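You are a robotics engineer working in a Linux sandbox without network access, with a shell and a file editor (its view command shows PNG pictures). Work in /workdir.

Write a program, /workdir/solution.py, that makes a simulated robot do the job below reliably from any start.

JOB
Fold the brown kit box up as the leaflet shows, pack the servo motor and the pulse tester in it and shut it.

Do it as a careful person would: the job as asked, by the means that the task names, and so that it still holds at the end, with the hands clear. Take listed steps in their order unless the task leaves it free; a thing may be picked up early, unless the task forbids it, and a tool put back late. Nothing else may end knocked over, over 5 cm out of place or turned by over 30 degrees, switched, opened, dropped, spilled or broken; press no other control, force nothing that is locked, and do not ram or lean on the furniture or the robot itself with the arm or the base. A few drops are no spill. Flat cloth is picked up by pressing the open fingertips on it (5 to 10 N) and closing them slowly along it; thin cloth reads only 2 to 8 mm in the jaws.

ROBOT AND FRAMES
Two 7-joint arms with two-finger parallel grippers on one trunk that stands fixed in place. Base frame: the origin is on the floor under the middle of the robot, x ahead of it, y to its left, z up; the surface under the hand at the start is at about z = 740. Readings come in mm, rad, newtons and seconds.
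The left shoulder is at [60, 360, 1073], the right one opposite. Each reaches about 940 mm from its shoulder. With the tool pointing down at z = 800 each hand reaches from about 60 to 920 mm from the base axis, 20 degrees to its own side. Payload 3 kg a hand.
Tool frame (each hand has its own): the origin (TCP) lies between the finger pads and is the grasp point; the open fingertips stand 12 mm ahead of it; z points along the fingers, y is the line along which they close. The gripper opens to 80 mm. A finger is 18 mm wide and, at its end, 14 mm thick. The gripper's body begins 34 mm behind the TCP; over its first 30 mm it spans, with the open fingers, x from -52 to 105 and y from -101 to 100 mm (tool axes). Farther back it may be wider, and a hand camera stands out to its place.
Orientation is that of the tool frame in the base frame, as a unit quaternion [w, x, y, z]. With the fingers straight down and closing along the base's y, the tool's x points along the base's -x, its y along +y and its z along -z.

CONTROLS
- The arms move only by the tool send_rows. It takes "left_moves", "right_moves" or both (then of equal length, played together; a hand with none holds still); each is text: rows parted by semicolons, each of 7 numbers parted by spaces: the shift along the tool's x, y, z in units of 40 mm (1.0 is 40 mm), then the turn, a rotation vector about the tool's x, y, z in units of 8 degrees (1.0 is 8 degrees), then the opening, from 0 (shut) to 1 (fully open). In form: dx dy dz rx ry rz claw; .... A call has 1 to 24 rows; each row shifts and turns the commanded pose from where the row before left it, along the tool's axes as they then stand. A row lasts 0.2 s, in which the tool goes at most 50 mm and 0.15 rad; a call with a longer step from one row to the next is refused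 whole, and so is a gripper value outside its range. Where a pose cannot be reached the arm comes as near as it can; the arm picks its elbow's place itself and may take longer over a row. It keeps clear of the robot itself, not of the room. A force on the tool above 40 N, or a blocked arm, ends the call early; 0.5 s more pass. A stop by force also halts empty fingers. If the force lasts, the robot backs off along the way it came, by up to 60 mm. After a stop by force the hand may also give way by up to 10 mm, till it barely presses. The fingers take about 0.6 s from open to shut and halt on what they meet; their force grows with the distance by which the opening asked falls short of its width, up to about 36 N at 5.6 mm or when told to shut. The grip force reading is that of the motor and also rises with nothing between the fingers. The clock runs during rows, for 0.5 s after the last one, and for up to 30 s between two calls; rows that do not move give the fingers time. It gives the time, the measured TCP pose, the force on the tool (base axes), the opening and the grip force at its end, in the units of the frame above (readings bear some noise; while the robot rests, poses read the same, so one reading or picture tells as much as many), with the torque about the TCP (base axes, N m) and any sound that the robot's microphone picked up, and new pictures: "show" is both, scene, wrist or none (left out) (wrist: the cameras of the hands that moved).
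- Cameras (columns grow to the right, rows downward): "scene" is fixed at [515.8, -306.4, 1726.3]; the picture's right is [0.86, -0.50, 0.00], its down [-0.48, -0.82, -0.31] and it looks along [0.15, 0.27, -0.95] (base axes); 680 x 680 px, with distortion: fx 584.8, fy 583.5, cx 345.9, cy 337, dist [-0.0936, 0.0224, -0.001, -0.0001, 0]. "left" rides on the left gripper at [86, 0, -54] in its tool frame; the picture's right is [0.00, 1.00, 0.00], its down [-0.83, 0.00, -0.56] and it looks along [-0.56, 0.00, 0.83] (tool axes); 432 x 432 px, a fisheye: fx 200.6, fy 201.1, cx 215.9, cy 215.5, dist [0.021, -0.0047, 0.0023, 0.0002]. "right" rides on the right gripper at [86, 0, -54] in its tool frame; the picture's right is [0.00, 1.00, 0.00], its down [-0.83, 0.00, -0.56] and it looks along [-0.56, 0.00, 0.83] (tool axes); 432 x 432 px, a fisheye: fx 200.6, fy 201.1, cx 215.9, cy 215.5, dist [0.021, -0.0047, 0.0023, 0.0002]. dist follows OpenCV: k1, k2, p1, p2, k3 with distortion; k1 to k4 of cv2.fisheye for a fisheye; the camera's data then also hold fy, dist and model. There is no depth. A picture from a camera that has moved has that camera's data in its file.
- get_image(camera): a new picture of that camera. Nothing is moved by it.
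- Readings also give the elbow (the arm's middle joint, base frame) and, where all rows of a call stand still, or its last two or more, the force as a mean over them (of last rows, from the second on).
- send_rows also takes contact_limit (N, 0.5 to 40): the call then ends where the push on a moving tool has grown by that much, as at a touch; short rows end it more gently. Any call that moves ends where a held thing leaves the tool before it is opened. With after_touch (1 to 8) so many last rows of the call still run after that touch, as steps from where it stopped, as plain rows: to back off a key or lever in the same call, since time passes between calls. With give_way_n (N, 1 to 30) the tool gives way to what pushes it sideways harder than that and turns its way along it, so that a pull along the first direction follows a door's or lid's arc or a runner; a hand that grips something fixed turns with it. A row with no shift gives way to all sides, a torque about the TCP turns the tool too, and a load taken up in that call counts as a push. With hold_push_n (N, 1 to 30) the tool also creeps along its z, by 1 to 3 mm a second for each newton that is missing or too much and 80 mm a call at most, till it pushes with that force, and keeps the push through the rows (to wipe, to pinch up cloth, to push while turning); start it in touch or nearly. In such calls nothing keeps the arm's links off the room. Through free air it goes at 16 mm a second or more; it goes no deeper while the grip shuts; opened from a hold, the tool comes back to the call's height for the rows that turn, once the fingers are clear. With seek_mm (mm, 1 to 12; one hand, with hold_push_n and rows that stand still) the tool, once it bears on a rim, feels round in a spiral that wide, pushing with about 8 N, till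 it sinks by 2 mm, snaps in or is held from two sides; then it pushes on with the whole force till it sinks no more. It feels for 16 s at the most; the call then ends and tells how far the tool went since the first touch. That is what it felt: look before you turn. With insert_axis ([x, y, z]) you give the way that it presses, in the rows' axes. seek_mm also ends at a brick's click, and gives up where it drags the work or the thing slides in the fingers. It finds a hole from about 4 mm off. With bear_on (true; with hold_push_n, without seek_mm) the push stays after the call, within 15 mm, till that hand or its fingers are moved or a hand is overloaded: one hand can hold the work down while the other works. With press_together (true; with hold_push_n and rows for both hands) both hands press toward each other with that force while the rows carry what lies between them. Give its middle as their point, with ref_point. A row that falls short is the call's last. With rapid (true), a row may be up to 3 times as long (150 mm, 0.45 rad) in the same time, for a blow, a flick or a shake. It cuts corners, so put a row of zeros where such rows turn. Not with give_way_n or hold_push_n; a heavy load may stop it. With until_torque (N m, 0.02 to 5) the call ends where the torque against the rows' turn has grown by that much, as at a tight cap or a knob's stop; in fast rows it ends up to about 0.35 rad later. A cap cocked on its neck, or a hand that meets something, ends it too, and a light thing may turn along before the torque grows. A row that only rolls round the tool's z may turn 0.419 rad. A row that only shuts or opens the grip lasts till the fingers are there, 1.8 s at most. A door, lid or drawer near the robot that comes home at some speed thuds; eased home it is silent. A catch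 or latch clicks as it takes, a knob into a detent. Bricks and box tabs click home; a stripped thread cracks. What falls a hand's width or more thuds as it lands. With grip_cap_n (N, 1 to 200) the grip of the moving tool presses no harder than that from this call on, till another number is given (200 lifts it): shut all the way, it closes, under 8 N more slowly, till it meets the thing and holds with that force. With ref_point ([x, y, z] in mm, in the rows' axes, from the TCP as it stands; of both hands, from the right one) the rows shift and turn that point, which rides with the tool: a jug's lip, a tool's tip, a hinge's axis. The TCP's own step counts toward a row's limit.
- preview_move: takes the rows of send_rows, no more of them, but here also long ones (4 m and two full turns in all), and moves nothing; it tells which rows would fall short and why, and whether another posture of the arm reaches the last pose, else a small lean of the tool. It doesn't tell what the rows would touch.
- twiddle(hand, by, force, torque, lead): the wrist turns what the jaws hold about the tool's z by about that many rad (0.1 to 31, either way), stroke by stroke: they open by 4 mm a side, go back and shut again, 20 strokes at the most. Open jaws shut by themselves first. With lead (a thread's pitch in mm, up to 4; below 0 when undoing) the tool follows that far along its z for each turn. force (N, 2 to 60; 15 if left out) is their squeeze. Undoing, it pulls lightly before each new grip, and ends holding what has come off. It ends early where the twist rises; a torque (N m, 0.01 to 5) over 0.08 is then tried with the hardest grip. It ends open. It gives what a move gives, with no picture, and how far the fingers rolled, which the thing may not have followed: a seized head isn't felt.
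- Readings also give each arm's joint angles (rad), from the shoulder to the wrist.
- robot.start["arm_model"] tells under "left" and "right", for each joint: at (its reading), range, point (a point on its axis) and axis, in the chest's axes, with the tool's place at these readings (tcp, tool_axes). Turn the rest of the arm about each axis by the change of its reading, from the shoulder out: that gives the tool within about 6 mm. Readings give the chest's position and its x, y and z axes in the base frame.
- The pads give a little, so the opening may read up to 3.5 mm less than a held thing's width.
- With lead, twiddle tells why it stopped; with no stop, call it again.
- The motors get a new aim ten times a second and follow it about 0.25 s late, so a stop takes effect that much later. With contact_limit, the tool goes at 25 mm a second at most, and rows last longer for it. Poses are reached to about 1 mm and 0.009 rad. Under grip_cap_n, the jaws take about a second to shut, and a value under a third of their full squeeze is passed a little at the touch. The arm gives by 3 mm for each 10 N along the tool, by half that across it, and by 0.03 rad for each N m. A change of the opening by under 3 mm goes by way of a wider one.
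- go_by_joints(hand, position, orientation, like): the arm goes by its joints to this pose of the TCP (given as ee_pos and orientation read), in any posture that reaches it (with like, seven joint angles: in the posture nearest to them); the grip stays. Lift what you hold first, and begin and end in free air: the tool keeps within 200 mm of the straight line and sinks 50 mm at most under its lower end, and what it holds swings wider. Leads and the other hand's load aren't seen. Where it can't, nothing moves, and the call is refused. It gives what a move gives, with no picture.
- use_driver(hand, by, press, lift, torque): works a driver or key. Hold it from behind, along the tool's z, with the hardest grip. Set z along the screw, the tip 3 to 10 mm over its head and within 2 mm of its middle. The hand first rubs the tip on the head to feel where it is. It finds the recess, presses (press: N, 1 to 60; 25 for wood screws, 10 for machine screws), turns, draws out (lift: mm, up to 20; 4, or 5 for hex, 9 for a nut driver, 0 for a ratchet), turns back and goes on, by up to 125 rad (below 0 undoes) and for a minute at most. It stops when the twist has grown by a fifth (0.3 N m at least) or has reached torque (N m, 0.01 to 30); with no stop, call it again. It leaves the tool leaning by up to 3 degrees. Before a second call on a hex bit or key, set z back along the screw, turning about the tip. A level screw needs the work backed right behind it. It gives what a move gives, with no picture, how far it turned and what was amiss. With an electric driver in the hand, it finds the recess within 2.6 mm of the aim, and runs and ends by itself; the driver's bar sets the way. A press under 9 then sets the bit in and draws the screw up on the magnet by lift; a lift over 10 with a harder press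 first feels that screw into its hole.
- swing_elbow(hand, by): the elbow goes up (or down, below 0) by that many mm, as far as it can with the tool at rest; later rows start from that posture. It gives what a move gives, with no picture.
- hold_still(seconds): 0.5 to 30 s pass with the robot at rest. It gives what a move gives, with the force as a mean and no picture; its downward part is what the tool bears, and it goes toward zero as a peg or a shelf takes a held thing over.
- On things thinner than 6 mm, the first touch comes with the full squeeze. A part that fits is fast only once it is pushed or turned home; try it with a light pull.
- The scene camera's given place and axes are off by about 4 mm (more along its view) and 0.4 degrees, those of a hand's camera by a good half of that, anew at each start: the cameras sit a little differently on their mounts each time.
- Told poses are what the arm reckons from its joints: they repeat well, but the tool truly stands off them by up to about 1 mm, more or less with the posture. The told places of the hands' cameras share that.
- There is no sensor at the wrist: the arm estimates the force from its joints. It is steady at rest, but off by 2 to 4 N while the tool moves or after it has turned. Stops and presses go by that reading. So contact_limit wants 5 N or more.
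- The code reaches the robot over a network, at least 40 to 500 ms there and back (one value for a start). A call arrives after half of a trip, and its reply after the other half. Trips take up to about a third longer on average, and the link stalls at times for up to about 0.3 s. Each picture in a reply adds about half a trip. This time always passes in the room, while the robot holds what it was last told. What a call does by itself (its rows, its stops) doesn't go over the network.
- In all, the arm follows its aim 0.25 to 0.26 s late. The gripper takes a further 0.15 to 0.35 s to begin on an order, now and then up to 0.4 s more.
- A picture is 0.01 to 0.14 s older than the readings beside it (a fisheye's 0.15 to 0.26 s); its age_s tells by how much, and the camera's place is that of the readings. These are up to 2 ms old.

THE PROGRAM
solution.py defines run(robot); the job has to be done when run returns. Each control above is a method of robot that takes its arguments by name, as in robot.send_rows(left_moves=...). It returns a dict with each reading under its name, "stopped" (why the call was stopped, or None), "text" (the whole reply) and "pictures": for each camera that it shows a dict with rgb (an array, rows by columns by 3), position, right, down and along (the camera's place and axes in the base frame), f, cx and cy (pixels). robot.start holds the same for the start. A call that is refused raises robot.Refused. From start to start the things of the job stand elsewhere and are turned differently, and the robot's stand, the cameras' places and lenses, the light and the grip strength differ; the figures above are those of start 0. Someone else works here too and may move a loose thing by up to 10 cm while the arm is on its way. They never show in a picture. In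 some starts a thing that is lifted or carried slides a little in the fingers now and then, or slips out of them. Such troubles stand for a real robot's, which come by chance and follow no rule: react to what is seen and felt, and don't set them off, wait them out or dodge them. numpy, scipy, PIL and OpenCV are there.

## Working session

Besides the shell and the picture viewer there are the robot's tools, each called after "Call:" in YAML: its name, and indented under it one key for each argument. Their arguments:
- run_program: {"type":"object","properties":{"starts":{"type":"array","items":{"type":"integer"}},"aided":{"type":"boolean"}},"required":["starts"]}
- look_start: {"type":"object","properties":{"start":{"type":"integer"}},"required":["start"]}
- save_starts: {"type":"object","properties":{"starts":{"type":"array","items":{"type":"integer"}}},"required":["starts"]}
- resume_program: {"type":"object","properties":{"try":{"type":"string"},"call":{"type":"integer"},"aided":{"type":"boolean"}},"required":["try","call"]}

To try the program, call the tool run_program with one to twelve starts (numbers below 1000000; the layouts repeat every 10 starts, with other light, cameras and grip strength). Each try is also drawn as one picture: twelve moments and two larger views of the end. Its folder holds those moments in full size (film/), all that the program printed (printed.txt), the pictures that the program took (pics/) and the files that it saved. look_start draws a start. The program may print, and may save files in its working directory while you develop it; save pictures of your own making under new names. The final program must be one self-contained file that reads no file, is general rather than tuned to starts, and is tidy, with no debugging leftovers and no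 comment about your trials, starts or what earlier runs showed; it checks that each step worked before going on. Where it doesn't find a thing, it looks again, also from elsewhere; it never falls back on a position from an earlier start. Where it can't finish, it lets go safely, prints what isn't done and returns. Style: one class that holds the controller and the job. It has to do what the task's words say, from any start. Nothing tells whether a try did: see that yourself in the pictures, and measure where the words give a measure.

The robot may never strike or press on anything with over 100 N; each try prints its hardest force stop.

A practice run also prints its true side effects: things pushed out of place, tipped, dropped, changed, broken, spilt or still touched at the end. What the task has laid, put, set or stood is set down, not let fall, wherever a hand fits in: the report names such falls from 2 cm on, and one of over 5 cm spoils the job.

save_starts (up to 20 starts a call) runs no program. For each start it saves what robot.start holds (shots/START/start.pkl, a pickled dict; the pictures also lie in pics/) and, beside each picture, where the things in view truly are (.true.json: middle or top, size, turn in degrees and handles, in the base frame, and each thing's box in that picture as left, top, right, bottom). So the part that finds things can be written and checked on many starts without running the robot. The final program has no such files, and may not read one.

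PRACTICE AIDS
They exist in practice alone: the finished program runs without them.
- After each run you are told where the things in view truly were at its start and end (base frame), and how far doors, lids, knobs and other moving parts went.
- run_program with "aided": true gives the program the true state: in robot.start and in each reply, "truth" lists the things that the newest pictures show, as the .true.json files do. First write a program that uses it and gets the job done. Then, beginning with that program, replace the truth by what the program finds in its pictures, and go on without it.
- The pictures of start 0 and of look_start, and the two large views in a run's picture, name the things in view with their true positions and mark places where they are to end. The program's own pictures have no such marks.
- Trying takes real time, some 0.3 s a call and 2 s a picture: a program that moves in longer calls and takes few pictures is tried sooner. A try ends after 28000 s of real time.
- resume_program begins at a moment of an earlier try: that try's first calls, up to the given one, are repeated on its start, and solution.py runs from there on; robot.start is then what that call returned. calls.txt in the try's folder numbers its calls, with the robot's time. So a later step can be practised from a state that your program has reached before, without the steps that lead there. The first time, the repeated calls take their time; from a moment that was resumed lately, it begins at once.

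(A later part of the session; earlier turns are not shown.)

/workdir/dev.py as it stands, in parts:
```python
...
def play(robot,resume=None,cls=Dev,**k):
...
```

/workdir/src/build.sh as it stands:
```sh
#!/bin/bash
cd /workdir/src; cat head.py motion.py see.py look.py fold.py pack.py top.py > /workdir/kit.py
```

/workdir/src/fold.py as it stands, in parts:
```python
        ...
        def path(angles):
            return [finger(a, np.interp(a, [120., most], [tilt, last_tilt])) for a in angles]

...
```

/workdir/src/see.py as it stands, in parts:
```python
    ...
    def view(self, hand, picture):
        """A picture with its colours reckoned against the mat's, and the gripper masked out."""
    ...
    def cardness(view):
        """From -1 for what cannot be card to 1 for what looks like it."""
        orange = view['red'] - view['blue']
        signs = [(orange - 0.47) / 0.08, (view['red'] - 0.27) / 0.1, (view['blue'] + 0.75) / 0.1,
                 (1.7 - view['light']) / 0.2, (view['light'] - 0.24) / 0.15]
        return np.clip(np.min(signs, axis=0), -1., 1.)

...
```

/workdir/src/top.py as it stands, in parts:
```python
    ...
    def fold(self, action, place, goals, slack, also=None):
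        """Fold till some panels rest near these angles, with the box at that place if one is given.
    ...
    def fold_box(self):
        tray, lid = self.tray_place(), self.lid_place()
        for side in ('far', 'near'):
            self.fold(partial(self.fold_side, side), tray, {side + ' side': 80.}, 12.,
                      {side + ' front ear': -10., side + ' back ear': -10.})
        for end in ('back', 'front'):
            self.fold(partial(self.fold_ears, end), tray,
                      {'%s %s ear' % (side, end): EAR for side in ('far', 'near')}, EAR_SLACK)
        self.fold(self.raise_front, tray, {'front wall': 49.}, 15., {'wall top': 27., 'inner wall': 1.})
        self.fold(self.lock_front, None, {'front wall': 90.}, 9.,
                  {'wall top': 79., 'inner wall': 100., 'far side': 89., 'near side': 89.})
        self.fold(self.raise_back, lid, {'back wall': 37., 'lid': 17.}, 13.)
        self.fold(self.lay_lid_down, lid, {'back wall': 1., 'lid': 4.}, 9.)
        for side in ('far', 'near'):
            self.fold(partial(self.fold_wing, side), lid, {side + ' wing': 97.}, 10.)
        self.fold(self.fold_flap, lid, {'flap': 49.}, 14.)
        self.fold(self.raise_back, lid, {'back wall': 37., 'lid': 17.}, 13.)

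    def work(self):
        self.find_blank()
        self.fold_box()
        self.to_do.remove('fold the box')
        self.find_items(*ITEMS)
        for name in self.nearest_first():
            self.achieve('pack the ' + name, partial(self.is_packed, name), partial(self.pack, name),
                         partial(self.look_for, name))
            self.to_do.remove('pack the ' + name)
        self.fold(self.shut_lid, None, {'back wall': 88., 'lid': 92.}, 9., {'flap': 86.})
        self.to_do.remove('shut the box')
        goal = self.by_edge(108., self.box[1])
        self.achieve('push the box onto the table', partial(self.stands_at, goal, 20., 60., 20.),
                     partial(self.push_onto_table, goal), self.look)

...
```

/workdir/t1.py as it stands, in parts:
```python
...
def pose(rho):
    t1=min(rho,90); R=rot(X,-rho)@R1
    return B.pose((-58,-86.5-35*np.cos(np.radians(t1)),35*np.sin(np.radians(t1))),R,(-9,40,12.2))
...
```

```bash
cd /workdir; python3 - <<'EOF'
p='src/see.py'; s=open(p).read()
s=s.replace("(view['light'] - 0.24) / 0.15","(view['light'] - 0.3) / 0.15"); open(p,'w').write(s)
p='src/top.py'; s=open(p).read()
s=s.replace("self.fold(self.raise_back, lid, {'back wall': 37., 'lid': 17.}, 13.)","self.fold(self.raise_back, lid, {'back wall': 37.}, 13., {'lid': 17.})")
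s=s.replace("{'back wall': 88., 'lid': 92.}, 9.,","{'back wall': 88., 'lid': 92.}, 6.5,")
open(p,'w').write(s)
EOF
src/build.sh; cat > solution.py <<'EOF'
import sys; sys.path.insert(0,'/workdir')
import dev
def run(robot): dev.play(robot,use_truth=False)
EOF
```

```text
(no output)
```

Call:
run_program:
  starts: [0,2,3,8]
  aided: true

```text
start 0: the program ran to its end; ended at 891 s after 343 calls; force stops 2, the hardest at 40 N; side effects: none; picture: runs/038_start0/film.png
truly, at the start (base frame, mm): brown kit box middle [680.0, -113.0, 741.0], turned 177.0 degrees; servo motor middle [675.0, 140.0, 750.0], turned 103.0 degrees; brown kit box inside top [680.0, -115.0, 743.0], turned 177.0 degrees; pulse tester middle [881.0, 118.0, 750.0], turned -160.0 degrees; brown kit box right back ear middle [569.0, -218.0, 741.0], turned to 0.0 degrees (shut 90.0, open 0.0); brown kit box right lid wing middle [574.0, -328.0, 741.0], turned to 0.0 degrees (shut 90.0, open 0.0); brown kit box lid middle [670.0, -329.0, 741.0], turned to 0.0 degrees (shut 90.0, open 0.0); brown kit box back wall middle [675.0, -224.0, 741.0], turned to -0.0 degrees (shut 90.0, open 0.0); brown kit box right side middle [574.0, -108.0, 741.0], turned to 0.0 degrees (shut 90.0, open 0.0); brown kit box lid flap middle [666.0, -430.0, 741.0], turned to 0.0 degrees (shut 90.0, open 0.0); brown kit box left lid wing middle [765.0, -336.0, 741.0], turned to 0.0 degrees (shut 90.0, open 0.0); brown kit box left back ear middle [780.0, -228.0, 741.0], turned to 0.0 degrees (shut 90.0, open 0.0); clogged carbon filter middle [660.0, 310.0, 754.0], turned -99.0 degrees; brown kit box right front ear middle [579.0, 4.0, 741.0], turned to -0.0 degrees (shut 90.0, open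 0.0); brown kit box left side middle [785.0, -118.0, 741.0], turned to 0.0 degrees (shut 90.0, open 0.0); brown kit box front wall middle [685.0, -2.0, 741.0], turned to -0.0 degrees (shut 90.0, open 0.0)
truly, at the end (base frame, mm): brown kit box middle [647.0, -39.0, 741.0], turned 180.0 degrees; brown kit box inside top [647.0, -40.0, 743.0], turned 180.0 degrees; brown kit box wall top middle [647.0, 45.0, 790.0], turned to 76.1 degrees (shut 90.0, open 0.0); brown kit box inner wall middle [647.0, 41.0, 767.0], turned to 102.8 degrees (shut 90.0, open 0.0); brown kit box lid flap middle [647.0, 37.0, 766.0], turned to 85.9 degrees (shut 90.0, open 0.0); brown kit box front wall middle [647.0, 48.0, 766.0], turned to 89.6 degrees (shut 90.0, open 0.0); brown kit box lid middle [647.0, -46.0, 788.0], turned to 93.8 degrees (shut 90.0, open 0.0); brown kit box left lid wing middle [722.0, -43.0, 769.0], turned to 95.7 degrees (shut 90.0, open 0.0); brown kit box left side middle [729.0, -39.0, 766.0], turned to 89.4 degrees (shut 90.0, open 0.0); brown kit box right lid wing middle [572.0, -43.0, 769.0], turned to 96.4 degrees (shut 90.0, open 0.0); brown kit box right side middle [566.0, -38.0, 766.0], turned to 90.8 degrees (shut 90.0, open 0.0); brown kit box back wall middle [647.0, -126.0, 766.0], turned to 87.5 degrees (shut 90.0, open 0.0); clogged carbon filter middle [660.0, 310.0, 754.0], turned -99.0 degrees; white knob nut middle [800.0, 415.0, 823.0], turned -90.0 degrees; leaflet middle [1064.0, -51.0, 873.0], turned -90.0 degrees
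truly, parts that move: brown kit box right back ear turns from 90 (shut) to 0 (open) degrees: 0 at the start, -28.5 to 162.2 on the way, 91.3 at the end; brown kit box right lid wing turns from 90 (shut) to 0 (open) degrees: 0 at the start, 0 to 172 on the way, 96.4 at the end; brown kit box lid turns from 90 (shut) to 0 (open) degrees: 0 at the start, -0.8 to 93.8 on the way, 93.8 at the end; brown kit box back wall turns from 90 (shut) to 0 (open) degrees: -0 at the start, -1.8 to 90.5 on the way, 87.5 at the end; brown kit box right side turns from 90 (shut) to 0 (open) degrees: 0 at the start, 0 to 147.2 on the way, 90.8 at the end; brown kit box lid flap turns from 90 (shut) to 0 (open) degrees: 0 at the start, 0 to 91.3 on the way, 85.9 at the end; brown kit box left lid wing turns from 90 (shut) to 0 (open) degrees: 0 at the start, 0 to 172 on the way, 95.7 at the end; brown kit box left back ear turns from 90 (shut) to 0 (open) degrees: 0 at the start, -27.9 to 162.9 on the way, 89.7 at the end

start 2: the program ran to its end; ended at 800 s after 354 calls; force stops 2, the hardest at 45 N; side effects: none; picture: runs/038_start2/film.png
truly, at the start (base frame, mm): brown kit box middle [663.0, -180.0, 741.0], turned 175.0 degrees; servo motor middle [893.0, -98.0, 750.0], turned 45.0 degrees; brown kit box inside top [662.0, -182.0, 743.0], turned 175.0 degrees; pulse tester middle [853.0, 10.0, 750.0], turned 151.0 degrees; brown kit box right lid wing middle [547.0, -390.0, 741.0], turned to 0.0 degrees (shut 90.0, open 0.0); brown kit box right back ear middle [547.0, -280.0, 741.0], turned to 0.0 degrees (shut 90.0, open 0.0); brown kit box lid middle [643.0, -395.0, 741.0], turned to 0.0 degrees (shut 90.0, open 0.0); brown kit box back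 wall middle [652.0, -290.0, 741.0], turned to -0.0 degrees (shut 90.0, open 0.0); brown kit box lid flap middle [633.0, -496.0, 741.0], turned to 0.0 degrees (shut 90.0, open 0.0); brown kit box right side middle [557.0, -170.0, 741.0], turned to -0.0 degrees (shut 90.0, open 0.0); brown kit box left lid wing middle [737.0, -407.0, 741.0], turned to 0.0 degrees (shut 90.0, open 0.0); brown kit box left back ear middle [757.0, -300.0, 741.0], turned to 0.0 degrees (shut 90.0, open 0.0); brown kit box left side middle [768.0, -190.0, 741.0], turned to 0.0 degrees (shut 90.0, open 0.0); clogged carbon filter middle [660.0, 160.0, 754.0], turned -99.0 degrees; brown kit box right front ear middle [568.0, -58.0, 741.0], turned to -0.0 degrees (shut 90.0, open 0.0); brown kit box front wall middle [673.0, -70.0, 741.0], turned to -0.0 degrees (shut 90.0, open 0.0)
truly, at the end (base frame, mm): brown kit box middle [654.0, 55.0, 741.0], turned 174.0 degrees; brown kit box inside top [654.0, 54.0, 743.0], turned 174.0 degrees; brown kit box wall top middle [662.0, 138.0, 790.0], turned to 77.6 degrees (shut 90.0, open 0.0); brown kit box inner wall middle [662.0, 135.0, 767.0], turned to 101.3 degrees (shut 90.0, open 0.0); brown kit box front wall middle [662.0, 142.0, 766.0], turned to 89.6 degrees (shut 90.0, open 0.0); brown kit box lid flap middle [661.0, 130.0, 766.0], turned to 85.8 degrees (shut 90.0, open 0.0); brown kit box lid middle [653.0, 48.0, 787.0], turned to 93.9 degrees (shut 90.0, open 0.0); clogged carbon filter middle [674.0, 207.0, 754.0], turned -100.0 degrees; brown kit box right lid wing middle [577.0, 59.0, 769.0], turned to 92.0 degrees (shut 90.0, open 0.0); brown kit box right side middle [573.0, 64.0, 766.0], turned to 90.2 degrees (shut 90.0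, open 0.0); brown kit box left lid wing middle [729.0, 43.0, 769.0], turned to 91.3 degrees (shut 90.0, open 0.0); brown kit box left side middle [735.0, 47.0, 766.0], turned to 89.4 degrees (shut 90.0, open 0.0); white knob nut middle [800.0, 268.0, 823.0], turned -92.0 degrees; brown kit box back wall middle [645.0, -32.0, 766.0], turned to 87.5 degrees (shut 90.0, open 0.0); absorber grille middle [801.0, 342.0, 822.0], turned -91.0 degrees; smoke absorber middle [802.0, 343.0, 783.0], turned -92.0 degrees
truly, parts that move: brown kit box right lid wing turns from 90 (shut) to 0 (open) degrees: 0 at the start, 0 to 172 on the way, 92 at the end; brown kit box right back ear turns from 90 (shut) to 0 (open) degrees: 0 at the start, -31.1 to 163.8 on the way, 89.4 at the end; brown kit box lid turns from 90 (shut) to 0 (open) degrees: 0 at the start, -0.8 to 93.9 on the way, 93.9 at the end; brown kit box back wall turns from 90 (shut) to 0 (open) degrees: -0 at the start, -1.8 to 90.5 on the way, 87.5 at the end; brown kit box lid flap turns from 90 (shut) to 0 (open) degrees: 0 at the start, 0 to 92.3 on the way, 85.8 at the end; brown kit box right side turns from 90 (shut) to 0 (open) degrees: -0 at the start, -0 to 147.9 on the way, 90.2 at the end; brown kit box left lid wing turns from 90 (shut) to 0 (open) degrees: 0 at the start, 0 to 172 on the way, 91.3 at the end; brown kit box left back ear turns from 90 (shut) to 0 (open) degrees: 0 at the start, -31 to 163.3 on the way, 89.4 at the end

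start 3: the program ran to its end; ended at 732 s after 280 calls; force stops 0; side effects: none; picture: runs/038_start3/film.png
truly, at the start (base frame, mm): brown kit box middle [671.0, 14.0, 741.0], turned -167.0 degrees; servo motor middle [756.0, 218.0, 750.0], turned -95.0 degrees; brown kit box inside top [671.0, 12.0, 743.0], turned -167.0 degrees; pulse tester middle [882.0, 136.0, 750.0], turned -103.0 degrees; brown kit box right lid wing middle [625.0, -221.0, 741.0], turned to 0.0 degrees (shut 90.0, open 0.0); brown kit box right back ear middle [592.0, -117.0, 741.0], turned to 0.0 degrees (shut 90.0, open 0.0); brown kit box right side middle [568.0, -9.0, 741.0], turned to 0.0 degrees (shut 90.0, open 0.0); brown kit box lid middle [718.0, -198.0, 741.0], turned to 0.0 degrees (shut 90.0, open 0.0); brown kit box back wall middle [695.0, -95.0, 741.0], turned to -0.0 degrees (shut 90.0, open 0.0); brown kit box right front ear middle [543.0, 100.0, 741.0], turned to -0.0 degrees (shut 90.0, open 0.0); brown kit box inner wall middle [635.0, 175.0, 741.0], turned to 0.0 degrees (shut 90.0, open 0.0); brown kit box lid flap middle [740.0, -296.0, 741.0], turned to 0.0 degrees (shut 90.0, open 0.0); brown kit box wall top middle [641.0, 148.0, 741.0], turned to -0.0 degrees (shut 90.0, open 0.0); clogged carbon filter middle [660.0, 410.0, 754.0], turned -99.0 degrees; brown kit box front wall middle [647.0, 122.0, 741.0], turned to -0.0 degrees (shut 90.0, open 0.0); brown kit box left lid wing middle [812.0, -180.0, 741.0], turned to 0.0 degrees (shut 90.0, open 0.0)
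truly, at the end (base frame, mm): brown kit box middle [645.0, -38.0, 741.0], turned -180.0 degrees; brown kit box inside top [645.0, -40.0, 743.0], turned -180.0 degrees; brown kit box wall top middle [645.0, 46.0, 790.0], turned to 78.0 degrees (shut 90.0, open 0.0); brown kit box inner wall middle [645.0, 42.0, 767.0], turned to 101.0 degrees (shut 90.0, open 0.0); brown kit box lid flap middle [645.0, 37.0, 766.0], turned to 86.0 degrees (shut 90.0, open 0.0); brown kit box front wall middle [645.0, 49.0, 766.0], turned to 89.6 degrees (shut 90.0, open 0.0); brown kit box lid middle [645.0, -45.0, 788.0], turned to 93.8 degrees (shut 90.0, open 0.0); brown kit box left lid wing middle [720.0, -42.0, 769.0], turned to 95.7 degrees (shut 90.0, open 0.0); brown kit box left side middle [727.0, -38.0, 766.0], turned to 89.4 degrees (shut 90.0, open 0.0); brown kit box right lid wing middle [570.0, -42.0, 769.0], turned to 96.0 degrees (shut 90.0, open 0.0); brown kit box right side middle [564.0, -38.0, 766.0], turned to 91.5 degrees (shut 90.0, open 0.0); brown kit box back wall middle [645.0, -126.0, 766.0], turned to 87.5 degrees (shut 90.0, open 0.0); leaflet middle [1037.0, -80.0, 873.0], turned -87.0 degrees; clogged carbon filter middle [660.0, 410.0, 754.0], turned -99.0 degrees
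truly, parts that move: brown kit box right lid wing turns from 90 (shut) to 0 (open) degrees: 0 at the start, 0 to 172 on the way, 96 at the end; brown kit box right back ear turns from 90 (shut) to 0 (open) degrees: 0 at the start, -28.2 to 161.8 on the way, 89.5 at the end; brown kit box right side turns from 90 (shut) to 0 (open) degrees: 0 at the start, 0 to 147.2 on the way, 91.5 at the end; brown kit box lid turns from 90 (shut) to 0 (open) degrees: 0 at the start, -0.8 to 93.8 on the way, 93.8 at the end; brown kit box back wall turns from 90 (shut) to 0 (open) degrees: -0 at the start, -1.7 to 90.5 on the way, 87.5 at the end; brown kit box right front ear turns from 90 (shut) to 0 (open) degrees: -0 at the start, -28.3 to 158.7 on the way, 89.6 at the end; brown kit box inner wall turns from 90 (shut) to 0 (open) degrees: 0 at the start, 0 to 120.1 on the way, 101 at the end; brown kit box lid flap turns from 90 (shut) to 0 (open) degrees: 0 at the start, 0 to 91.2 on the way, 86 at the end

start 8: the program ran to its end; ended at 734 s after 331 calls; force stops 1, the hardest at 40 N; side effects: none; picture: runs/038_start8/film.png
truly, at the start (base frame, mm): brown kit box middle [666.0, -11.0, 741.0], turned -178.0 degrees; servo motor middle [846.0, 310.0, 750.0], turned 101.0 degrees; brown kit box inside top [666.0, -13.0, 743.0], turned -178.0 degrees; pulse tester middle [815.0, 200.0, 750.0], turned -75.0 degrees; clogged carbon filter middle [660.0, 410.0, 754.0], turned -99.0 degrees; brown kit box lid middle [675.0, -228.0, 741.0], turned to 0.0 degrees (shut 90.0, open 0.0); brown kit box right lid wing middle [579.0, -235.0, 741.0], turned to 0.0 degrees (shut 90.0, open 0.0); brown kit box lid flap middle [679.0, -328.0, 741.0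], turned to 0.0 degrees (shut 90.0, open 0.0); brown kit box left lid wing middle [771.0, -227.0, 741.0], turned to 0.0 degrees (shut 90.0, open 0.0); brown kit box back wall middle [671.0, -122.0, 741.0], turned to -0.0 degrees (shut 90.0, open 0.0); white knob nut middle [800.0, 515.0, 823.0], turned -90.0 degrees; brown kit box right back ear middle [565.0, -126.0, 741.0], turned to 0.0 degrees (shut 90.0, open 0.0); brown kit box left back ear middle [776.0, -117.0, 741.0], turned to 0.0 degrees (shut 90.0, open 0.0); brown kit box inner wall middle [660.0, 154.0, 741.0], turned to 0.0 degrees (shut 90.0, open 0.0); absorber grille middle [800.0, 590.0, 822.0], turned -90.0 degrees; brown kit box wall top middle [661.0, 127.0, 741.0], turned to -0.0 degrees (shut 90.0, open 0.0)
truly, at the end (base frame, mm): brown kit box wall top middle [647.0, 44.0, 790.0], turned to 76.8 degrees (shut 90.0, open 0.0); brown kit box inner wall middle [647.0, 41.0, 767.0], turned to 102.2 degrees (shut 90.0, open 0.0); brown kit box lid flap middle [647.0, 36.0, 767.0], turned to 86.1 degrees (shut 90.0, open 0.0); brown kit box front wall middle [647.0, 48.0, 766.0], turned to 89.6 degrees (shut 90.0, open 0.0); brown kit box lid middle [647.0, -46.0, 788.0], turned to 93.5 degrees (shut 90.0, open 0.0); brown kit box left side middle [729.0, -39.0, 766.0], turned to 89.3 degrees (shut 90.0, open 0.0); brown kit box right side middle [566.0, -39.0, 766.0], turned to 90.7 degrees (shut 90.0, open 0.0); brown kit box back wall middle [648.0, -127.0, 766.0], turned to 87.5 degrees (shut 90.0, open 0.0); leaflet middle [1037.0, -1.0, 873.0], turned -86.0 degrees; clogged carbon filter middle [660.0, 410.0, 754.0], turned -99.0 degrees
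truly, parts that move: brown kit box lid turns from 90 (shut) to 0 (open) degrees: 0 at the start, -0.8 to 93.5 on the way, 93.5 at the end; brown kit box right lid wing turns from 90 (shut) to 0 (open) degrees: 0 at the start, 0 to 172 on the way, 95.6 at the end; brown kit box lid flap turns from 90 (shut) to 0 (open) degrees: 0 at the start, 0 to 93.7 on the way, 86.1 at the end; brown kit box left lid wing turns from 90 (shut) to 0 (open) degrees: 0 at the start, 0 to 172 on the way, 94.9 at the end; brown kit box back wall turns from 90 (shut) to 0 (open) degrees: -0 at the start, -1.8 to 90.5 on the way, 87.5 at the end; brown kit box right back ear turns from 90 (shut) to 0 (open) degrees: 0 at the start, -29.8 to 163.1 on the way, 89.5 at the end; brown kit box left back ear turns from 90 (shut) to 0 (open) degrees: 0 at the start, -27.9 to 163.3 on the way, 89.6 at the end; brown kit box inner wall turns from 90 (shut) to 0 (open) degrees: 0 at the start, 0 to 121.1 on the way, 102.2 at the end
```

```bash
cd /workdir; cat > lg2.sh <<'EOF'
#!/bin/bash
# only troubles, big errors, clicks
for d in /workdir/runs/$1_start${2:-*}; do echo "##### $d"; awk '
/^=== step/ {step=$3; next}
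/^ERR/ { l=$0; gsub(/[\[\]]/," ",l); n=split(l,a," "); big=(a[2]>2.4||a[2]<-2.4||a[3]>2.4||a[3]<-2.4||a[4]>1.2||a[4]<-1.2); for(i=5;i<=n;i++){ if(a[i]!~/\?$/ && a[i]!~/^(wt|iw)/ && a[i]!~/:[-+][0-5]$/) big=1}; if(big) print "s" step, $0; next}
/While trying/ {next}
/stopped|heard|reach|Stopped|Traceback|Error|  File|^The box|^ITEM.*False/ {print "s" step, $0}' $d/log.txt | sed -E 's/\(the readings are.*//; s/; the commanded pose.*//; s/the force on the tool passed its limit/FORCE/' | grep -av 'changed by as much' | cut -c1-${3:-190}; done
EOF
chmod +x lg2.sh; ./lg2.sh 038
```

```text
##### /workdir/runs/038_start0
s6   [117 t=312] lock_front>ease l[621.3 -45.1 770.5] F[-1.4 -4.5  2.4] o32 stopped in row 3 (left hand): FORCE at 40 N 
s6   [134 t=352] lock_front>ease l[622.1 -47.2 777.7] F[-0.3 -4.   1.9] o50 stopped in row 1 (left hand): the held thing left the tool
s6   [137 t=358] lock_front>ease l[622.7 -46.3 774.2] F[ 0.7 -2.4  1.6] o31 stopped in row 2 (left hand): the held thing left the tool
s6   [140 t=363] lock_front l[622.  -39.7 763.7] F[ 0.7 -3.4  0.6] o11 stopped in row 3 (left hand): the held thing left the tool
s6   [145 t=370] lock_front>grip l[621.7 -41.1 759.8] F[-0.8 -2.2  2. ] o9 stopped in row 3 (left hand): FORCE at 40 N 
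s6   [163 t=419] lock_front>ease l[659.2 -54.1 775.9] F[-0.5 -0.8  8.4] o34 stopped in row 1 (left hand): the held thing left the tool
s6   [164 t=420] lock_front>ease l[660.6 -52.6 774.7] F[-1.3 -4.3  2.2] o32 stopped in row 1 (left hand): the held thing left the tool
s6   [167 t=425] lock_front>grip l[660.8 -51.4 769.3] F[-0.5 -4.6  2.7] o23 stopped in row 3 (left hand): the held thing left the tool
s6   [177 t=440] lock_front>bear l[661.6 -46.4 758. ] F[ 4.5 -2.9 28. ] o10 heard: click, click
s6 ERR [-1.2 -1.3 -0.2] ffe:-7 nfe:-5 
s7 ERR [-0.9 -0.9 -0.2] ffe:-6 nfe:-5 wt:-4 
s15 ERR [-0.5 -1.1 -0.3] ffe:-5 nfe:-5 fbe:-7 nbe:-6? 
s16 ERR [-0.2 -0.9 -0.2] ns:-4 ffe:-5 nfe:-5 fbe:-6 nbe:-6? 
s16 The box is folded, packed and shut.
##### /workdir/runs/038_start2
s1 ITEM servo motor False None truth [893. -98.  45.] tilt 0
s6   [116 t=265] lock_front>ease l[620.3 -46.1 781.8] F[-3.   0.1  4.7] o38 stopped in row 2 (left hand): the held thing left the tool
s6   [120 t=270] lock_front>ease l[621.  -44.2 774.2] F[-2.4 -0.4  0.8] o31 stopped in row 3 (left hand): the held thing left the tool
s6   [123 t=274] lock_front l[621.  -38.2 764. ] F[-4.6 -0.3  2.3] o10 stopped in row 3 (left hand): the held thing left the tool
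s6   [133 t=286] lock_front>grip l[620.8 -39.9 756.9] F[-0.8  0.7 26.6] o10 heard: click, click
s7 ITEM servo motor False [ 901.3 -101.7   32. ] truth [893. -98.  45.] tilt 0
s10 ITEM servo motor False [ 901.5 -102.1   32. ] truth [893. -98.  45.] tilt 0
s12 ITEM servo motor False [ 900.5 -102.1   35. ] truth [893. -98.  45.] tilt 0
s15   [316 t=693] shut_lid r[ 561.4 -199.4  863.4] F[ 3.6 -0.3  9.8] o80 stopped in row 10 (right hand): FORCE at 45 N 
s15 ERR [ 0.1 -2.  -0.7] ffe:-4 nfe:-5 wt:-12 iw:-11 bw:+7 lid:-46? fwing:+4 
s15   [327 t=728] shut_lid r[587.3 -17.4 823.4] F[0.  3.1 2.9] o80 stopped in row 3 (right hand): FORCE at 42 N 
s15 ERR [ 0.3 -1.6  0.1] ffe:-4 nfe:-5 fbe:-8? nbe:-6? wt:-12 iw:-11 fwing:+6 nwing:+5 
s16 ERR [-0.1 -0.   0.1] ffe:-4 nfe:-5 fbe:-6? nbe:-4? wt:-12 iw:-11 fwing:+6 nwing:+5 
s16 The box is folded, packed and shut.
##### /workdir/runs/038_start3
s6   [110 t=296] lock_front>ease l[619.9 -49.4 783.3] F[ 1.4 -0.1  1.7] o40 stopped in row 2 (left hand): the held thing left the tool
s6   [124 t=317] lock_front>grip l[620.1 -41.1 758. ] F[ 2.6  1.6 26.6] o10 heard: click, click
s16 The box is folded, packed and shut.
##### /workdir/runs/038_start8
s1 ITEM servo motor False None truth [846. 310. 101.] tilt 0
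s6   [114 t=262] lock_front>ease l[620.1 -49.8 782.4] F[ 0.2 -0.5  0.5] o52 stopped in row 2 (left hand): the held thing left the tool
s6   [117 t=266] lock_front>ease l[621.2 -47.7 775.1] F[-0.5 -1.1 -0.7] o30 stopped in row 1 (left hand): the held thing left the tool
s6   [120 t=270] lock_front>grip l[620.4 -44.1 768.2] F[ 0.4  0.5 -2.1] o19 stopped in row 3 (left hand): the held thing left the tool
s6   [122 t=273] lock_front l[621.2 -43.6 767.3] F[-2.3  0.5 -2.6] o10 stopped in row 2 (left hand): the held thing left the tool
s6   [128 t=280] lock_front>grip l[620.2 -42.1 759.3] F[-0.1 -0.4 -0.3] o9 stopped in row 2 (left hand): FORCE at 40 N 
s6   [147 t=323] lock_front>ease l[653.3 -53.  775.4] F[ 0.6 -1.9  0. ] o33 stopped in row 1 (left hand): the held thing left the tool
s6   [150 t=327] lock_front>grip l[654.9 -48.3 768.1] F[-0.1 -0.5 -0.1] o20 stopped in row 3 (left hand): the held thing left the tool
s6   [160 t=339] lock_front>bear l[655.4 -47.1 757.3] F[ 1.   0.4 30.6] o10 heard: click, click
s7 ITEM servo motor False [852.8 310.5  96. ] truth [846. 310. 101.] tilt 0
s12 ITEM servo motor False [852.2 311.5 101. ] truth [846. 310. 101.] tilt 0
s12 ITEM servo motor False [852.4 310.2  93. ] truth [846. 310. 101.] tilt 0
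s16 The box is folded, packed and shut.
```

```bash
cd /workdir; sed -n '/step 6 /,/step 7 /p' runs/038_start0/log.txt | sed -E 's/\(the readings are.*//; s/; the commanded pose.*//; s/the force on the tool passed its limit/FORCE/; s/lock_front>?//' | grep -av 'approach\|hover\|press' | cut -c1-160 | head -60; echo; sed -n '/step 14 /,$p' runs/038_start2/log.txt | sed -E 's/\(the readings are.*//; s/; the commanded pose.*//; s/the force on the tool passed its limit/FORCE/' | grep -av 'hover' | cut -c1-170 | tail -48
```

```text
=== step 6 at call 97: fold the front wall
  [104 t=286]  l[621.9 -48.1 799. ] F[0.9 1.6 8.1] o40 
  [105 t=288] ease l[621.9 -48.5 796.5] F[ 0.9  1.  11.5] o40 
  [106 t=290] ease 
  [107 t=293] ease 
  [108 t=295] ease 
  [109 t=296] ease l[621.6 -48.5 792.3] F[ 1.2 -0.2 10.8] o40 
  [110 t=299] ease 
  [111 t=300] ease l[621.5 -49.2 788. ] F[ 2.  -0.9  9.7] o40 
  [112 t=302] ease 
  [113 t=305] ease l[620.5 -49.1 781.8] F[ 2.4 -3.8  2.6] o40 
  [114 t=307] ease l[620.  -48.8 778.9] F[ 2.2 -5.4  4.3] o41 
  [115 t=308] ease l[620.5 -47.8 776.9] F[ 0.3 -3.2  3.5] o36 
  [116 t=310] ease l[620.  -47.8 776.3] F[ 1.5 -6.1  4.5] o33 
  [117 t=312] ease l[621.3 -45.1 770.5] F[-1.4 -4.5  2.4] o32 stopped in row 3 (left hand): FORCE at 40 N 
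While trying to fold the front wall: stopped in row 3 (left hand): FORCE at 40 N 
  [118 t=314] let_go>rise l[620.6 -45.2 901.9] F[ 0.5 -2.9  0.8] o31 r[ 578.2 -181.6  901.1] F[ 1.  -1.3  0.8] o80 
BOX [ 584.1 -124.4    1.2] fs=82 ns=80 ffe=82 nfe=85 fbe=84 nbe=85 fw=52 wt=61 iw=16 cpu 4.7
ERR [ 1.1 -0.4  0.2] ffe:-4 wt:+29 iw:-34 
  [128 t=342]  l[622.3 -47.6 795.5] F[ 0.9 -2.7  2.9] o45 
  [129 t=344] ease l[622.6 -48.2 792.5] F[ 2.1 -4.   4.9] o42 
  [130 t=346] ease l[622.8 -48.  789.8] F[ 0.7 -2.9  5.8] o42 
  [131 t=348] ease l[622.5 -48.2 785.4] F[ 0.4 -2.1  4.3] o41 
  [132 t=350] ease l[622.2 -48.1 781.8] F[-0.3 -1.8  5.2] o40 
  [133 t=351] ease l[622.3 -47.2 780.2] F[-2.1  0.2  7.6] o37 
  [134 t=352] ease l[622.1 -47.2 777.7] F[-0.3 -4.   1.9] o50 stopped in row 1 (left hand): the held thing left the tool
  [135 t=354] ease l[622.3 -46.6 776.9] F[-0.2 -4.   2.9] o35 
  [136 t=356] ease l[622.8 -45.3 774.4] F[ 1.8 -1.8  0.3] o31 
  [137 t=358] ease l[622.7 -46.3 774.2] F[ 0.7 -2.4  1.6] o31 stopped in row 2 (left hand): the held thing left the tool
  [138 t=360] ease l[622.4 -42.8 769.2] F[ 0.4 -3.8  3.8] o32 
  [139 t=362] grip l[622.3 -42.9 768.5] F[ 0.4 -2.5  0.4] o20 
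  [140 t=363]  l[622.  -39.7 763.7] F[ 0.7 -3.4  0.6] o11 stopped in row 3 (left hand): the held thing left the tool
  [141 t=364]  l[622.9 -40.3 762.9] F[ 0.7 -1.6  3.1] o11 
  [142 t=366] grip l[622.8 -40.9 762.4] F[ 0.3 -2.4  3.3] o9 
  [143 t=368]  l[622.8 -40.9 762.4] F[-0.2 -0.4 22. ] o9 
  [144 t=369] bear l[622.8 -40.9 762.3] F[ 2.8 -1.8 28.4] o9 
  [145 t=370] grip l[621.7 -41.1 759.8] F[-0.8 -2.2  2. ] o9 stopped in row 3 (left hand): FORCE at 40 N 
While trying to fold the front wall: stopped in row 3 (left hand): FORCE at 40 N 
  [146 t=373] let_go>grip l[622.1 -41.3 760.4] F[ 0.5 -4.6  1.8] o25 
  [147 t=375] let_go>rise l[622.7 -40.3 901.8] F[ 1.2 -2.6 -0.2] o26 r[ 584.2 -181.6  902.6] F[ 0.4 -1.3  0.2] o80 
BOX [ 600.5 -117.6  -15.4] fs=80 ns=80 ffe=82 nfe=85 fbe=84 nbe=85 fw=52 wt=40 iw=59 cpu 10.4
ERR [ 0.5 -0.6 -0.4] ffe:-4 wt:+8 iw:-11 
  [156 t=407]  l[659.6 -55.  795.1] F[ 2.3 -0.1  2.6] o44 
  [157 t=409] ease l[659.6 -55.2 793.2] F[2.3 0.8 3.3] o40 
  [158 t=410] ease l[659.4 -55.6 789.3] F[ 2.4 -1.9  4.9] o40 
  [159 t=411] ease l[659.  -55.9 786.4] F[ 2.3 -1.   5.8] o40 
  [160 t=413] ease l[659.3 -55.4 782.1] F[ 2.4 -0.7  4.9] o40 
  [161 t=415] ease l[659.6 -55.1 778.3] F[ 2.3 -2.5  4.6] o41 
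  [162 t=417] ease l[659.9 -54.  776.9] F[-1.3 -3.2  5. ] o36 
  [163 t=419] ease l[659.2 -54.1 775.9] F[-0.5 -0.8  8.4] o34 stopped in row 1 (left hand): the held thing left the tool
  [164 t=420] ease l[660.6 -52.6 774.7] F[-1.3 -4.3  2.2] o32 stopped in row 1 (left hand): the held thing left the tool
  [165 t=422] ease l[660.3 -53.3 775.2] F[-0.1 -3.5  0.9] o32 
  [166 t=423] ease l[660.9 -50.9 769.3] F[-1.1 -4.   2.5] o35 
  [167 t=425] grip l[660.8 -51.4 769.3] F[-0.5 -4.6  2.7] o23 stopped in row 3 (left hand): the held thing left the tool
  [168 t=427] grip l[660.2 -50.2 767.6] F[-1.1 -3.   0.1] o21 
  [169 t=429]  l[662.4 -46.9 762.2] F[-0.2 -0.9  5.3] o11 
  [170 t=430] grip l[662.3 -46.7 761.8] F[ 1.5 -2.5  4.2] o9 
  [171 t=432]  l[662.3 -46.6 761.7] F[ 1.5 -2.1 20.6] o9 
  [172 t=433] bear l[662.1 -46.8 761.6] F[ 1.  -1.5 29.4] o9 
  [173 t=435] grip l[661.6 -46.4 759.5] F[ 2.3 -2.8 25.6] o9 

ITEM servo motor True [573.3 -89.1  82. ] truth [571. -82.  81.] tilt 0
=== step 15 at call 311: fold the back wall and the lid
  [312 t=683] press>approach l[581.8  42.5 857.2] F[-0.5  1.2  3.2] o50 
  [313 t=685] press>approach l[581.2  41.7 812.7] F[0.6 0.4 1.6] o50 
  [314 t=686] hold_front>press l[581.8  43.2 806.5] F[ 1.6 -0.6 11.6] o50 
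  [315 t=691] shut_lid r[ 545.1 -357.   806.9] F[ -0.1 -12.4  10.6] o78 
  [316 t=693] shut_lid r[ 561.4 -199.4  863.4] F[ 3.6 -0.3  9.8] o80 stopped in row 10 (right hand): FORCE at 45 N 
While trying to fold the back wall and the lid: stopped in row 10 (right hand): FORCE at 45 N 
  [317 t=695] let_go>rise l[580.1  43.7 902. ] F[0.1 0.6 1. ] o50 r[ 562.1 -195.5 1007.8] F[2.2 1.6 0. ] o80 
BOX [593.1  56.   -6.7] fs=89 ns=88 ffe=86 nfe=85 fbe=84 nbe=85 fw=88 wt=65 iw=90 bw=19 lid=15 flap=48 fwing=99 nwing=97 cpu 11.2
ERR [ 0.1 -2.  -0.7] ffe:-4 nfe:-5 wt:-12 iw:-11 bw:+7 lid:-46? fwing:+4 
  [320 t=713] press>approach l[602.4 136.9 858. ] F[-1.   0.7  3.1] o50 
  [321 t=715] press>approach l[602.5 137.5 812.9] F[ 0.4 -0.3  3.4] o50 
  [322 t=716] hold_front>press l[601.2 136.2 803.8] F[ 2.  -1.7  6. ] o50 
  [323 t=717] press>bear l[601.2 136.1 803.5] F[ 1.4 -0.7  6.7] o50 
  [324 t=721] shut_lid r[ 557.1 -254.4  803.4] F[3.  1.5 3.4] o80 
  [325 t=725] shut_lid r[586.1 -25.3 822.3] F[ -8.7 -18.1  27.6] o80 
  [326 t=727] shut_lid l[608.6 207.5 832. ] F[ 0.4 -0.8  1.6] o50 
  [327 t=728] shut_lid r[587.3 -17.4 823.4] F[0.  3.1 2.9] o80 stopped in row 3 (right hand): FORCE at 42 N 
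While trying to fold the back wall and the lid: stopped in row 3 (right hand): FORCE at 42 N 
  [328 t=730] let_go>rise l[609.3 207.3 901.9] F[0.8 0.7 0.7] o50 r[ 587.8  -16.5 1012.5] F[2.1 1.7 2.3] o80 
BOX [599.   67.9 -10.7] fs=90 ns=87 ffe=86 nfe=85 fbe=83 nbe=85 fw=89 wt=65 iw=90 bw=21 lid=19 flap=52 fwing=97 nwing=97 cpu 5.0
ERR [ 1.  -2.1 -0.7] ffe:-4 nfe:-5 wt:-12 iw:-11 bw:+5 lid:-20? fwing:+6? nwing:+5? 
  [331 t=742] press>approach l[614.1 149.  856.8] F[0.9 1.6 1.4] o50 
  [332 t=744] press>approach l[614.6 149.1 812. ] F[-0.3  0.1  3. ] o50 
  [333 t=745] hold_front>press l[613.4 149.5 806.8] F[-0.3 -1.1 13.5] o50 
  [334 t=746] press>bear l[613.4 149.4 806.8] F[-2.   1.1 12.2] o50 
  [335 t=750] shut_lid r[ 540.9 -238.6  803.7] F[1.3 1.1 1.9] o80 
  [336 t=754] shut_lid r[585.5  -4.3 811.5] F[1.9 0.1 5.7] o80 
  [337 t=756] shut_lid l[626.5 218.5 833.3] F[-0.1  0.3  1.8] o50 
  [338 t=758] shut_lid r[587.3   6.4 805.2] F[1.7 1.6 4.6] o80 
  [339 t=761] shut_lid l[615.5 153.7 832.1] F[0.8 3.6 2. ] o50 
  [340 t=762] shut_lid l[615.8 156.6 809.5] F[0.5 0.6 1.9] o50 r[588.4  11.9 800.1] F[ 0.6 -1.5  5.9] o80 
  [341 t=764] shut_lid l[625.5 209.6 845.4] F[-0.4 -0.9  1.9] o50 
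  [342 t=766] shut_lid r[589.6  16.6 793. ] F[3.9 0.7 4.4] o80 
  [343 t=769] shut_lid r[ 548.7 -199.1  913.3] F[2.6 3.5 0.5] o80 
  [344 t=771] fly>rise l[625.8 209.8 901.7] F[0.9 0.1 1.3] o50 r[ 548.6 -198.5 1013.1] F[2.6 1.2 2.6] o80 
BOX [598.3  67.4 -10.9] fs=90 ns=87 ffe=86 nfe=85 fbe=83 nbe=85 fw=89 wt=66 iw=90 bw=87 lid=91 flap=86 fwing=97 nwing=97 cpu 4.7
ERR [ 0.3 -1.6  0.1] ffe:-4 nfe:-5 fbe:-8? nbe:-6? wt:-12 iw:-11 fwing:+6 nwing:+5 
=== step 16 at call 347: push the box onto the table
  [348 t=784] park>fly l[ 481.3  395.6 1012.7] F[-0.7 -0.9 -0.7] o80 
  [349 t=788] push_onto_table>approach r[498.6  85.9 814.2] F[3.6 1.2 1.6] o80 
  [350 t=790] push_onto_table>approach r[497.8  85.3 769.3] F[ 3.9  2.  -0.5] o80 
  [351 t=793] push_onto_table r[544.3  66.2 769.2] F[4.7 1.7 0.3] o80 
  [352 t=795] fly>rise r[543.9  66.9 901.1] F[ 4.8  1.4 -0.6] o80 
BOX [653.9  55.   -5.9] fs=90 ns=87 ffe=86 nfe=85 fbe=83 nbe=85 fw=89 wt=66 iw=90 bw=86 lid=91 flap=86 fwing=97 nwing=97 cpu 0.4
ERR [-0.1 -0.   0.1] ffe:-4 nfe:-5 fbe:-6? nbe:-4? wt:-12 iw:-11 fwing:+6 nwing:+5 
The box is folded, packed and shut.
```

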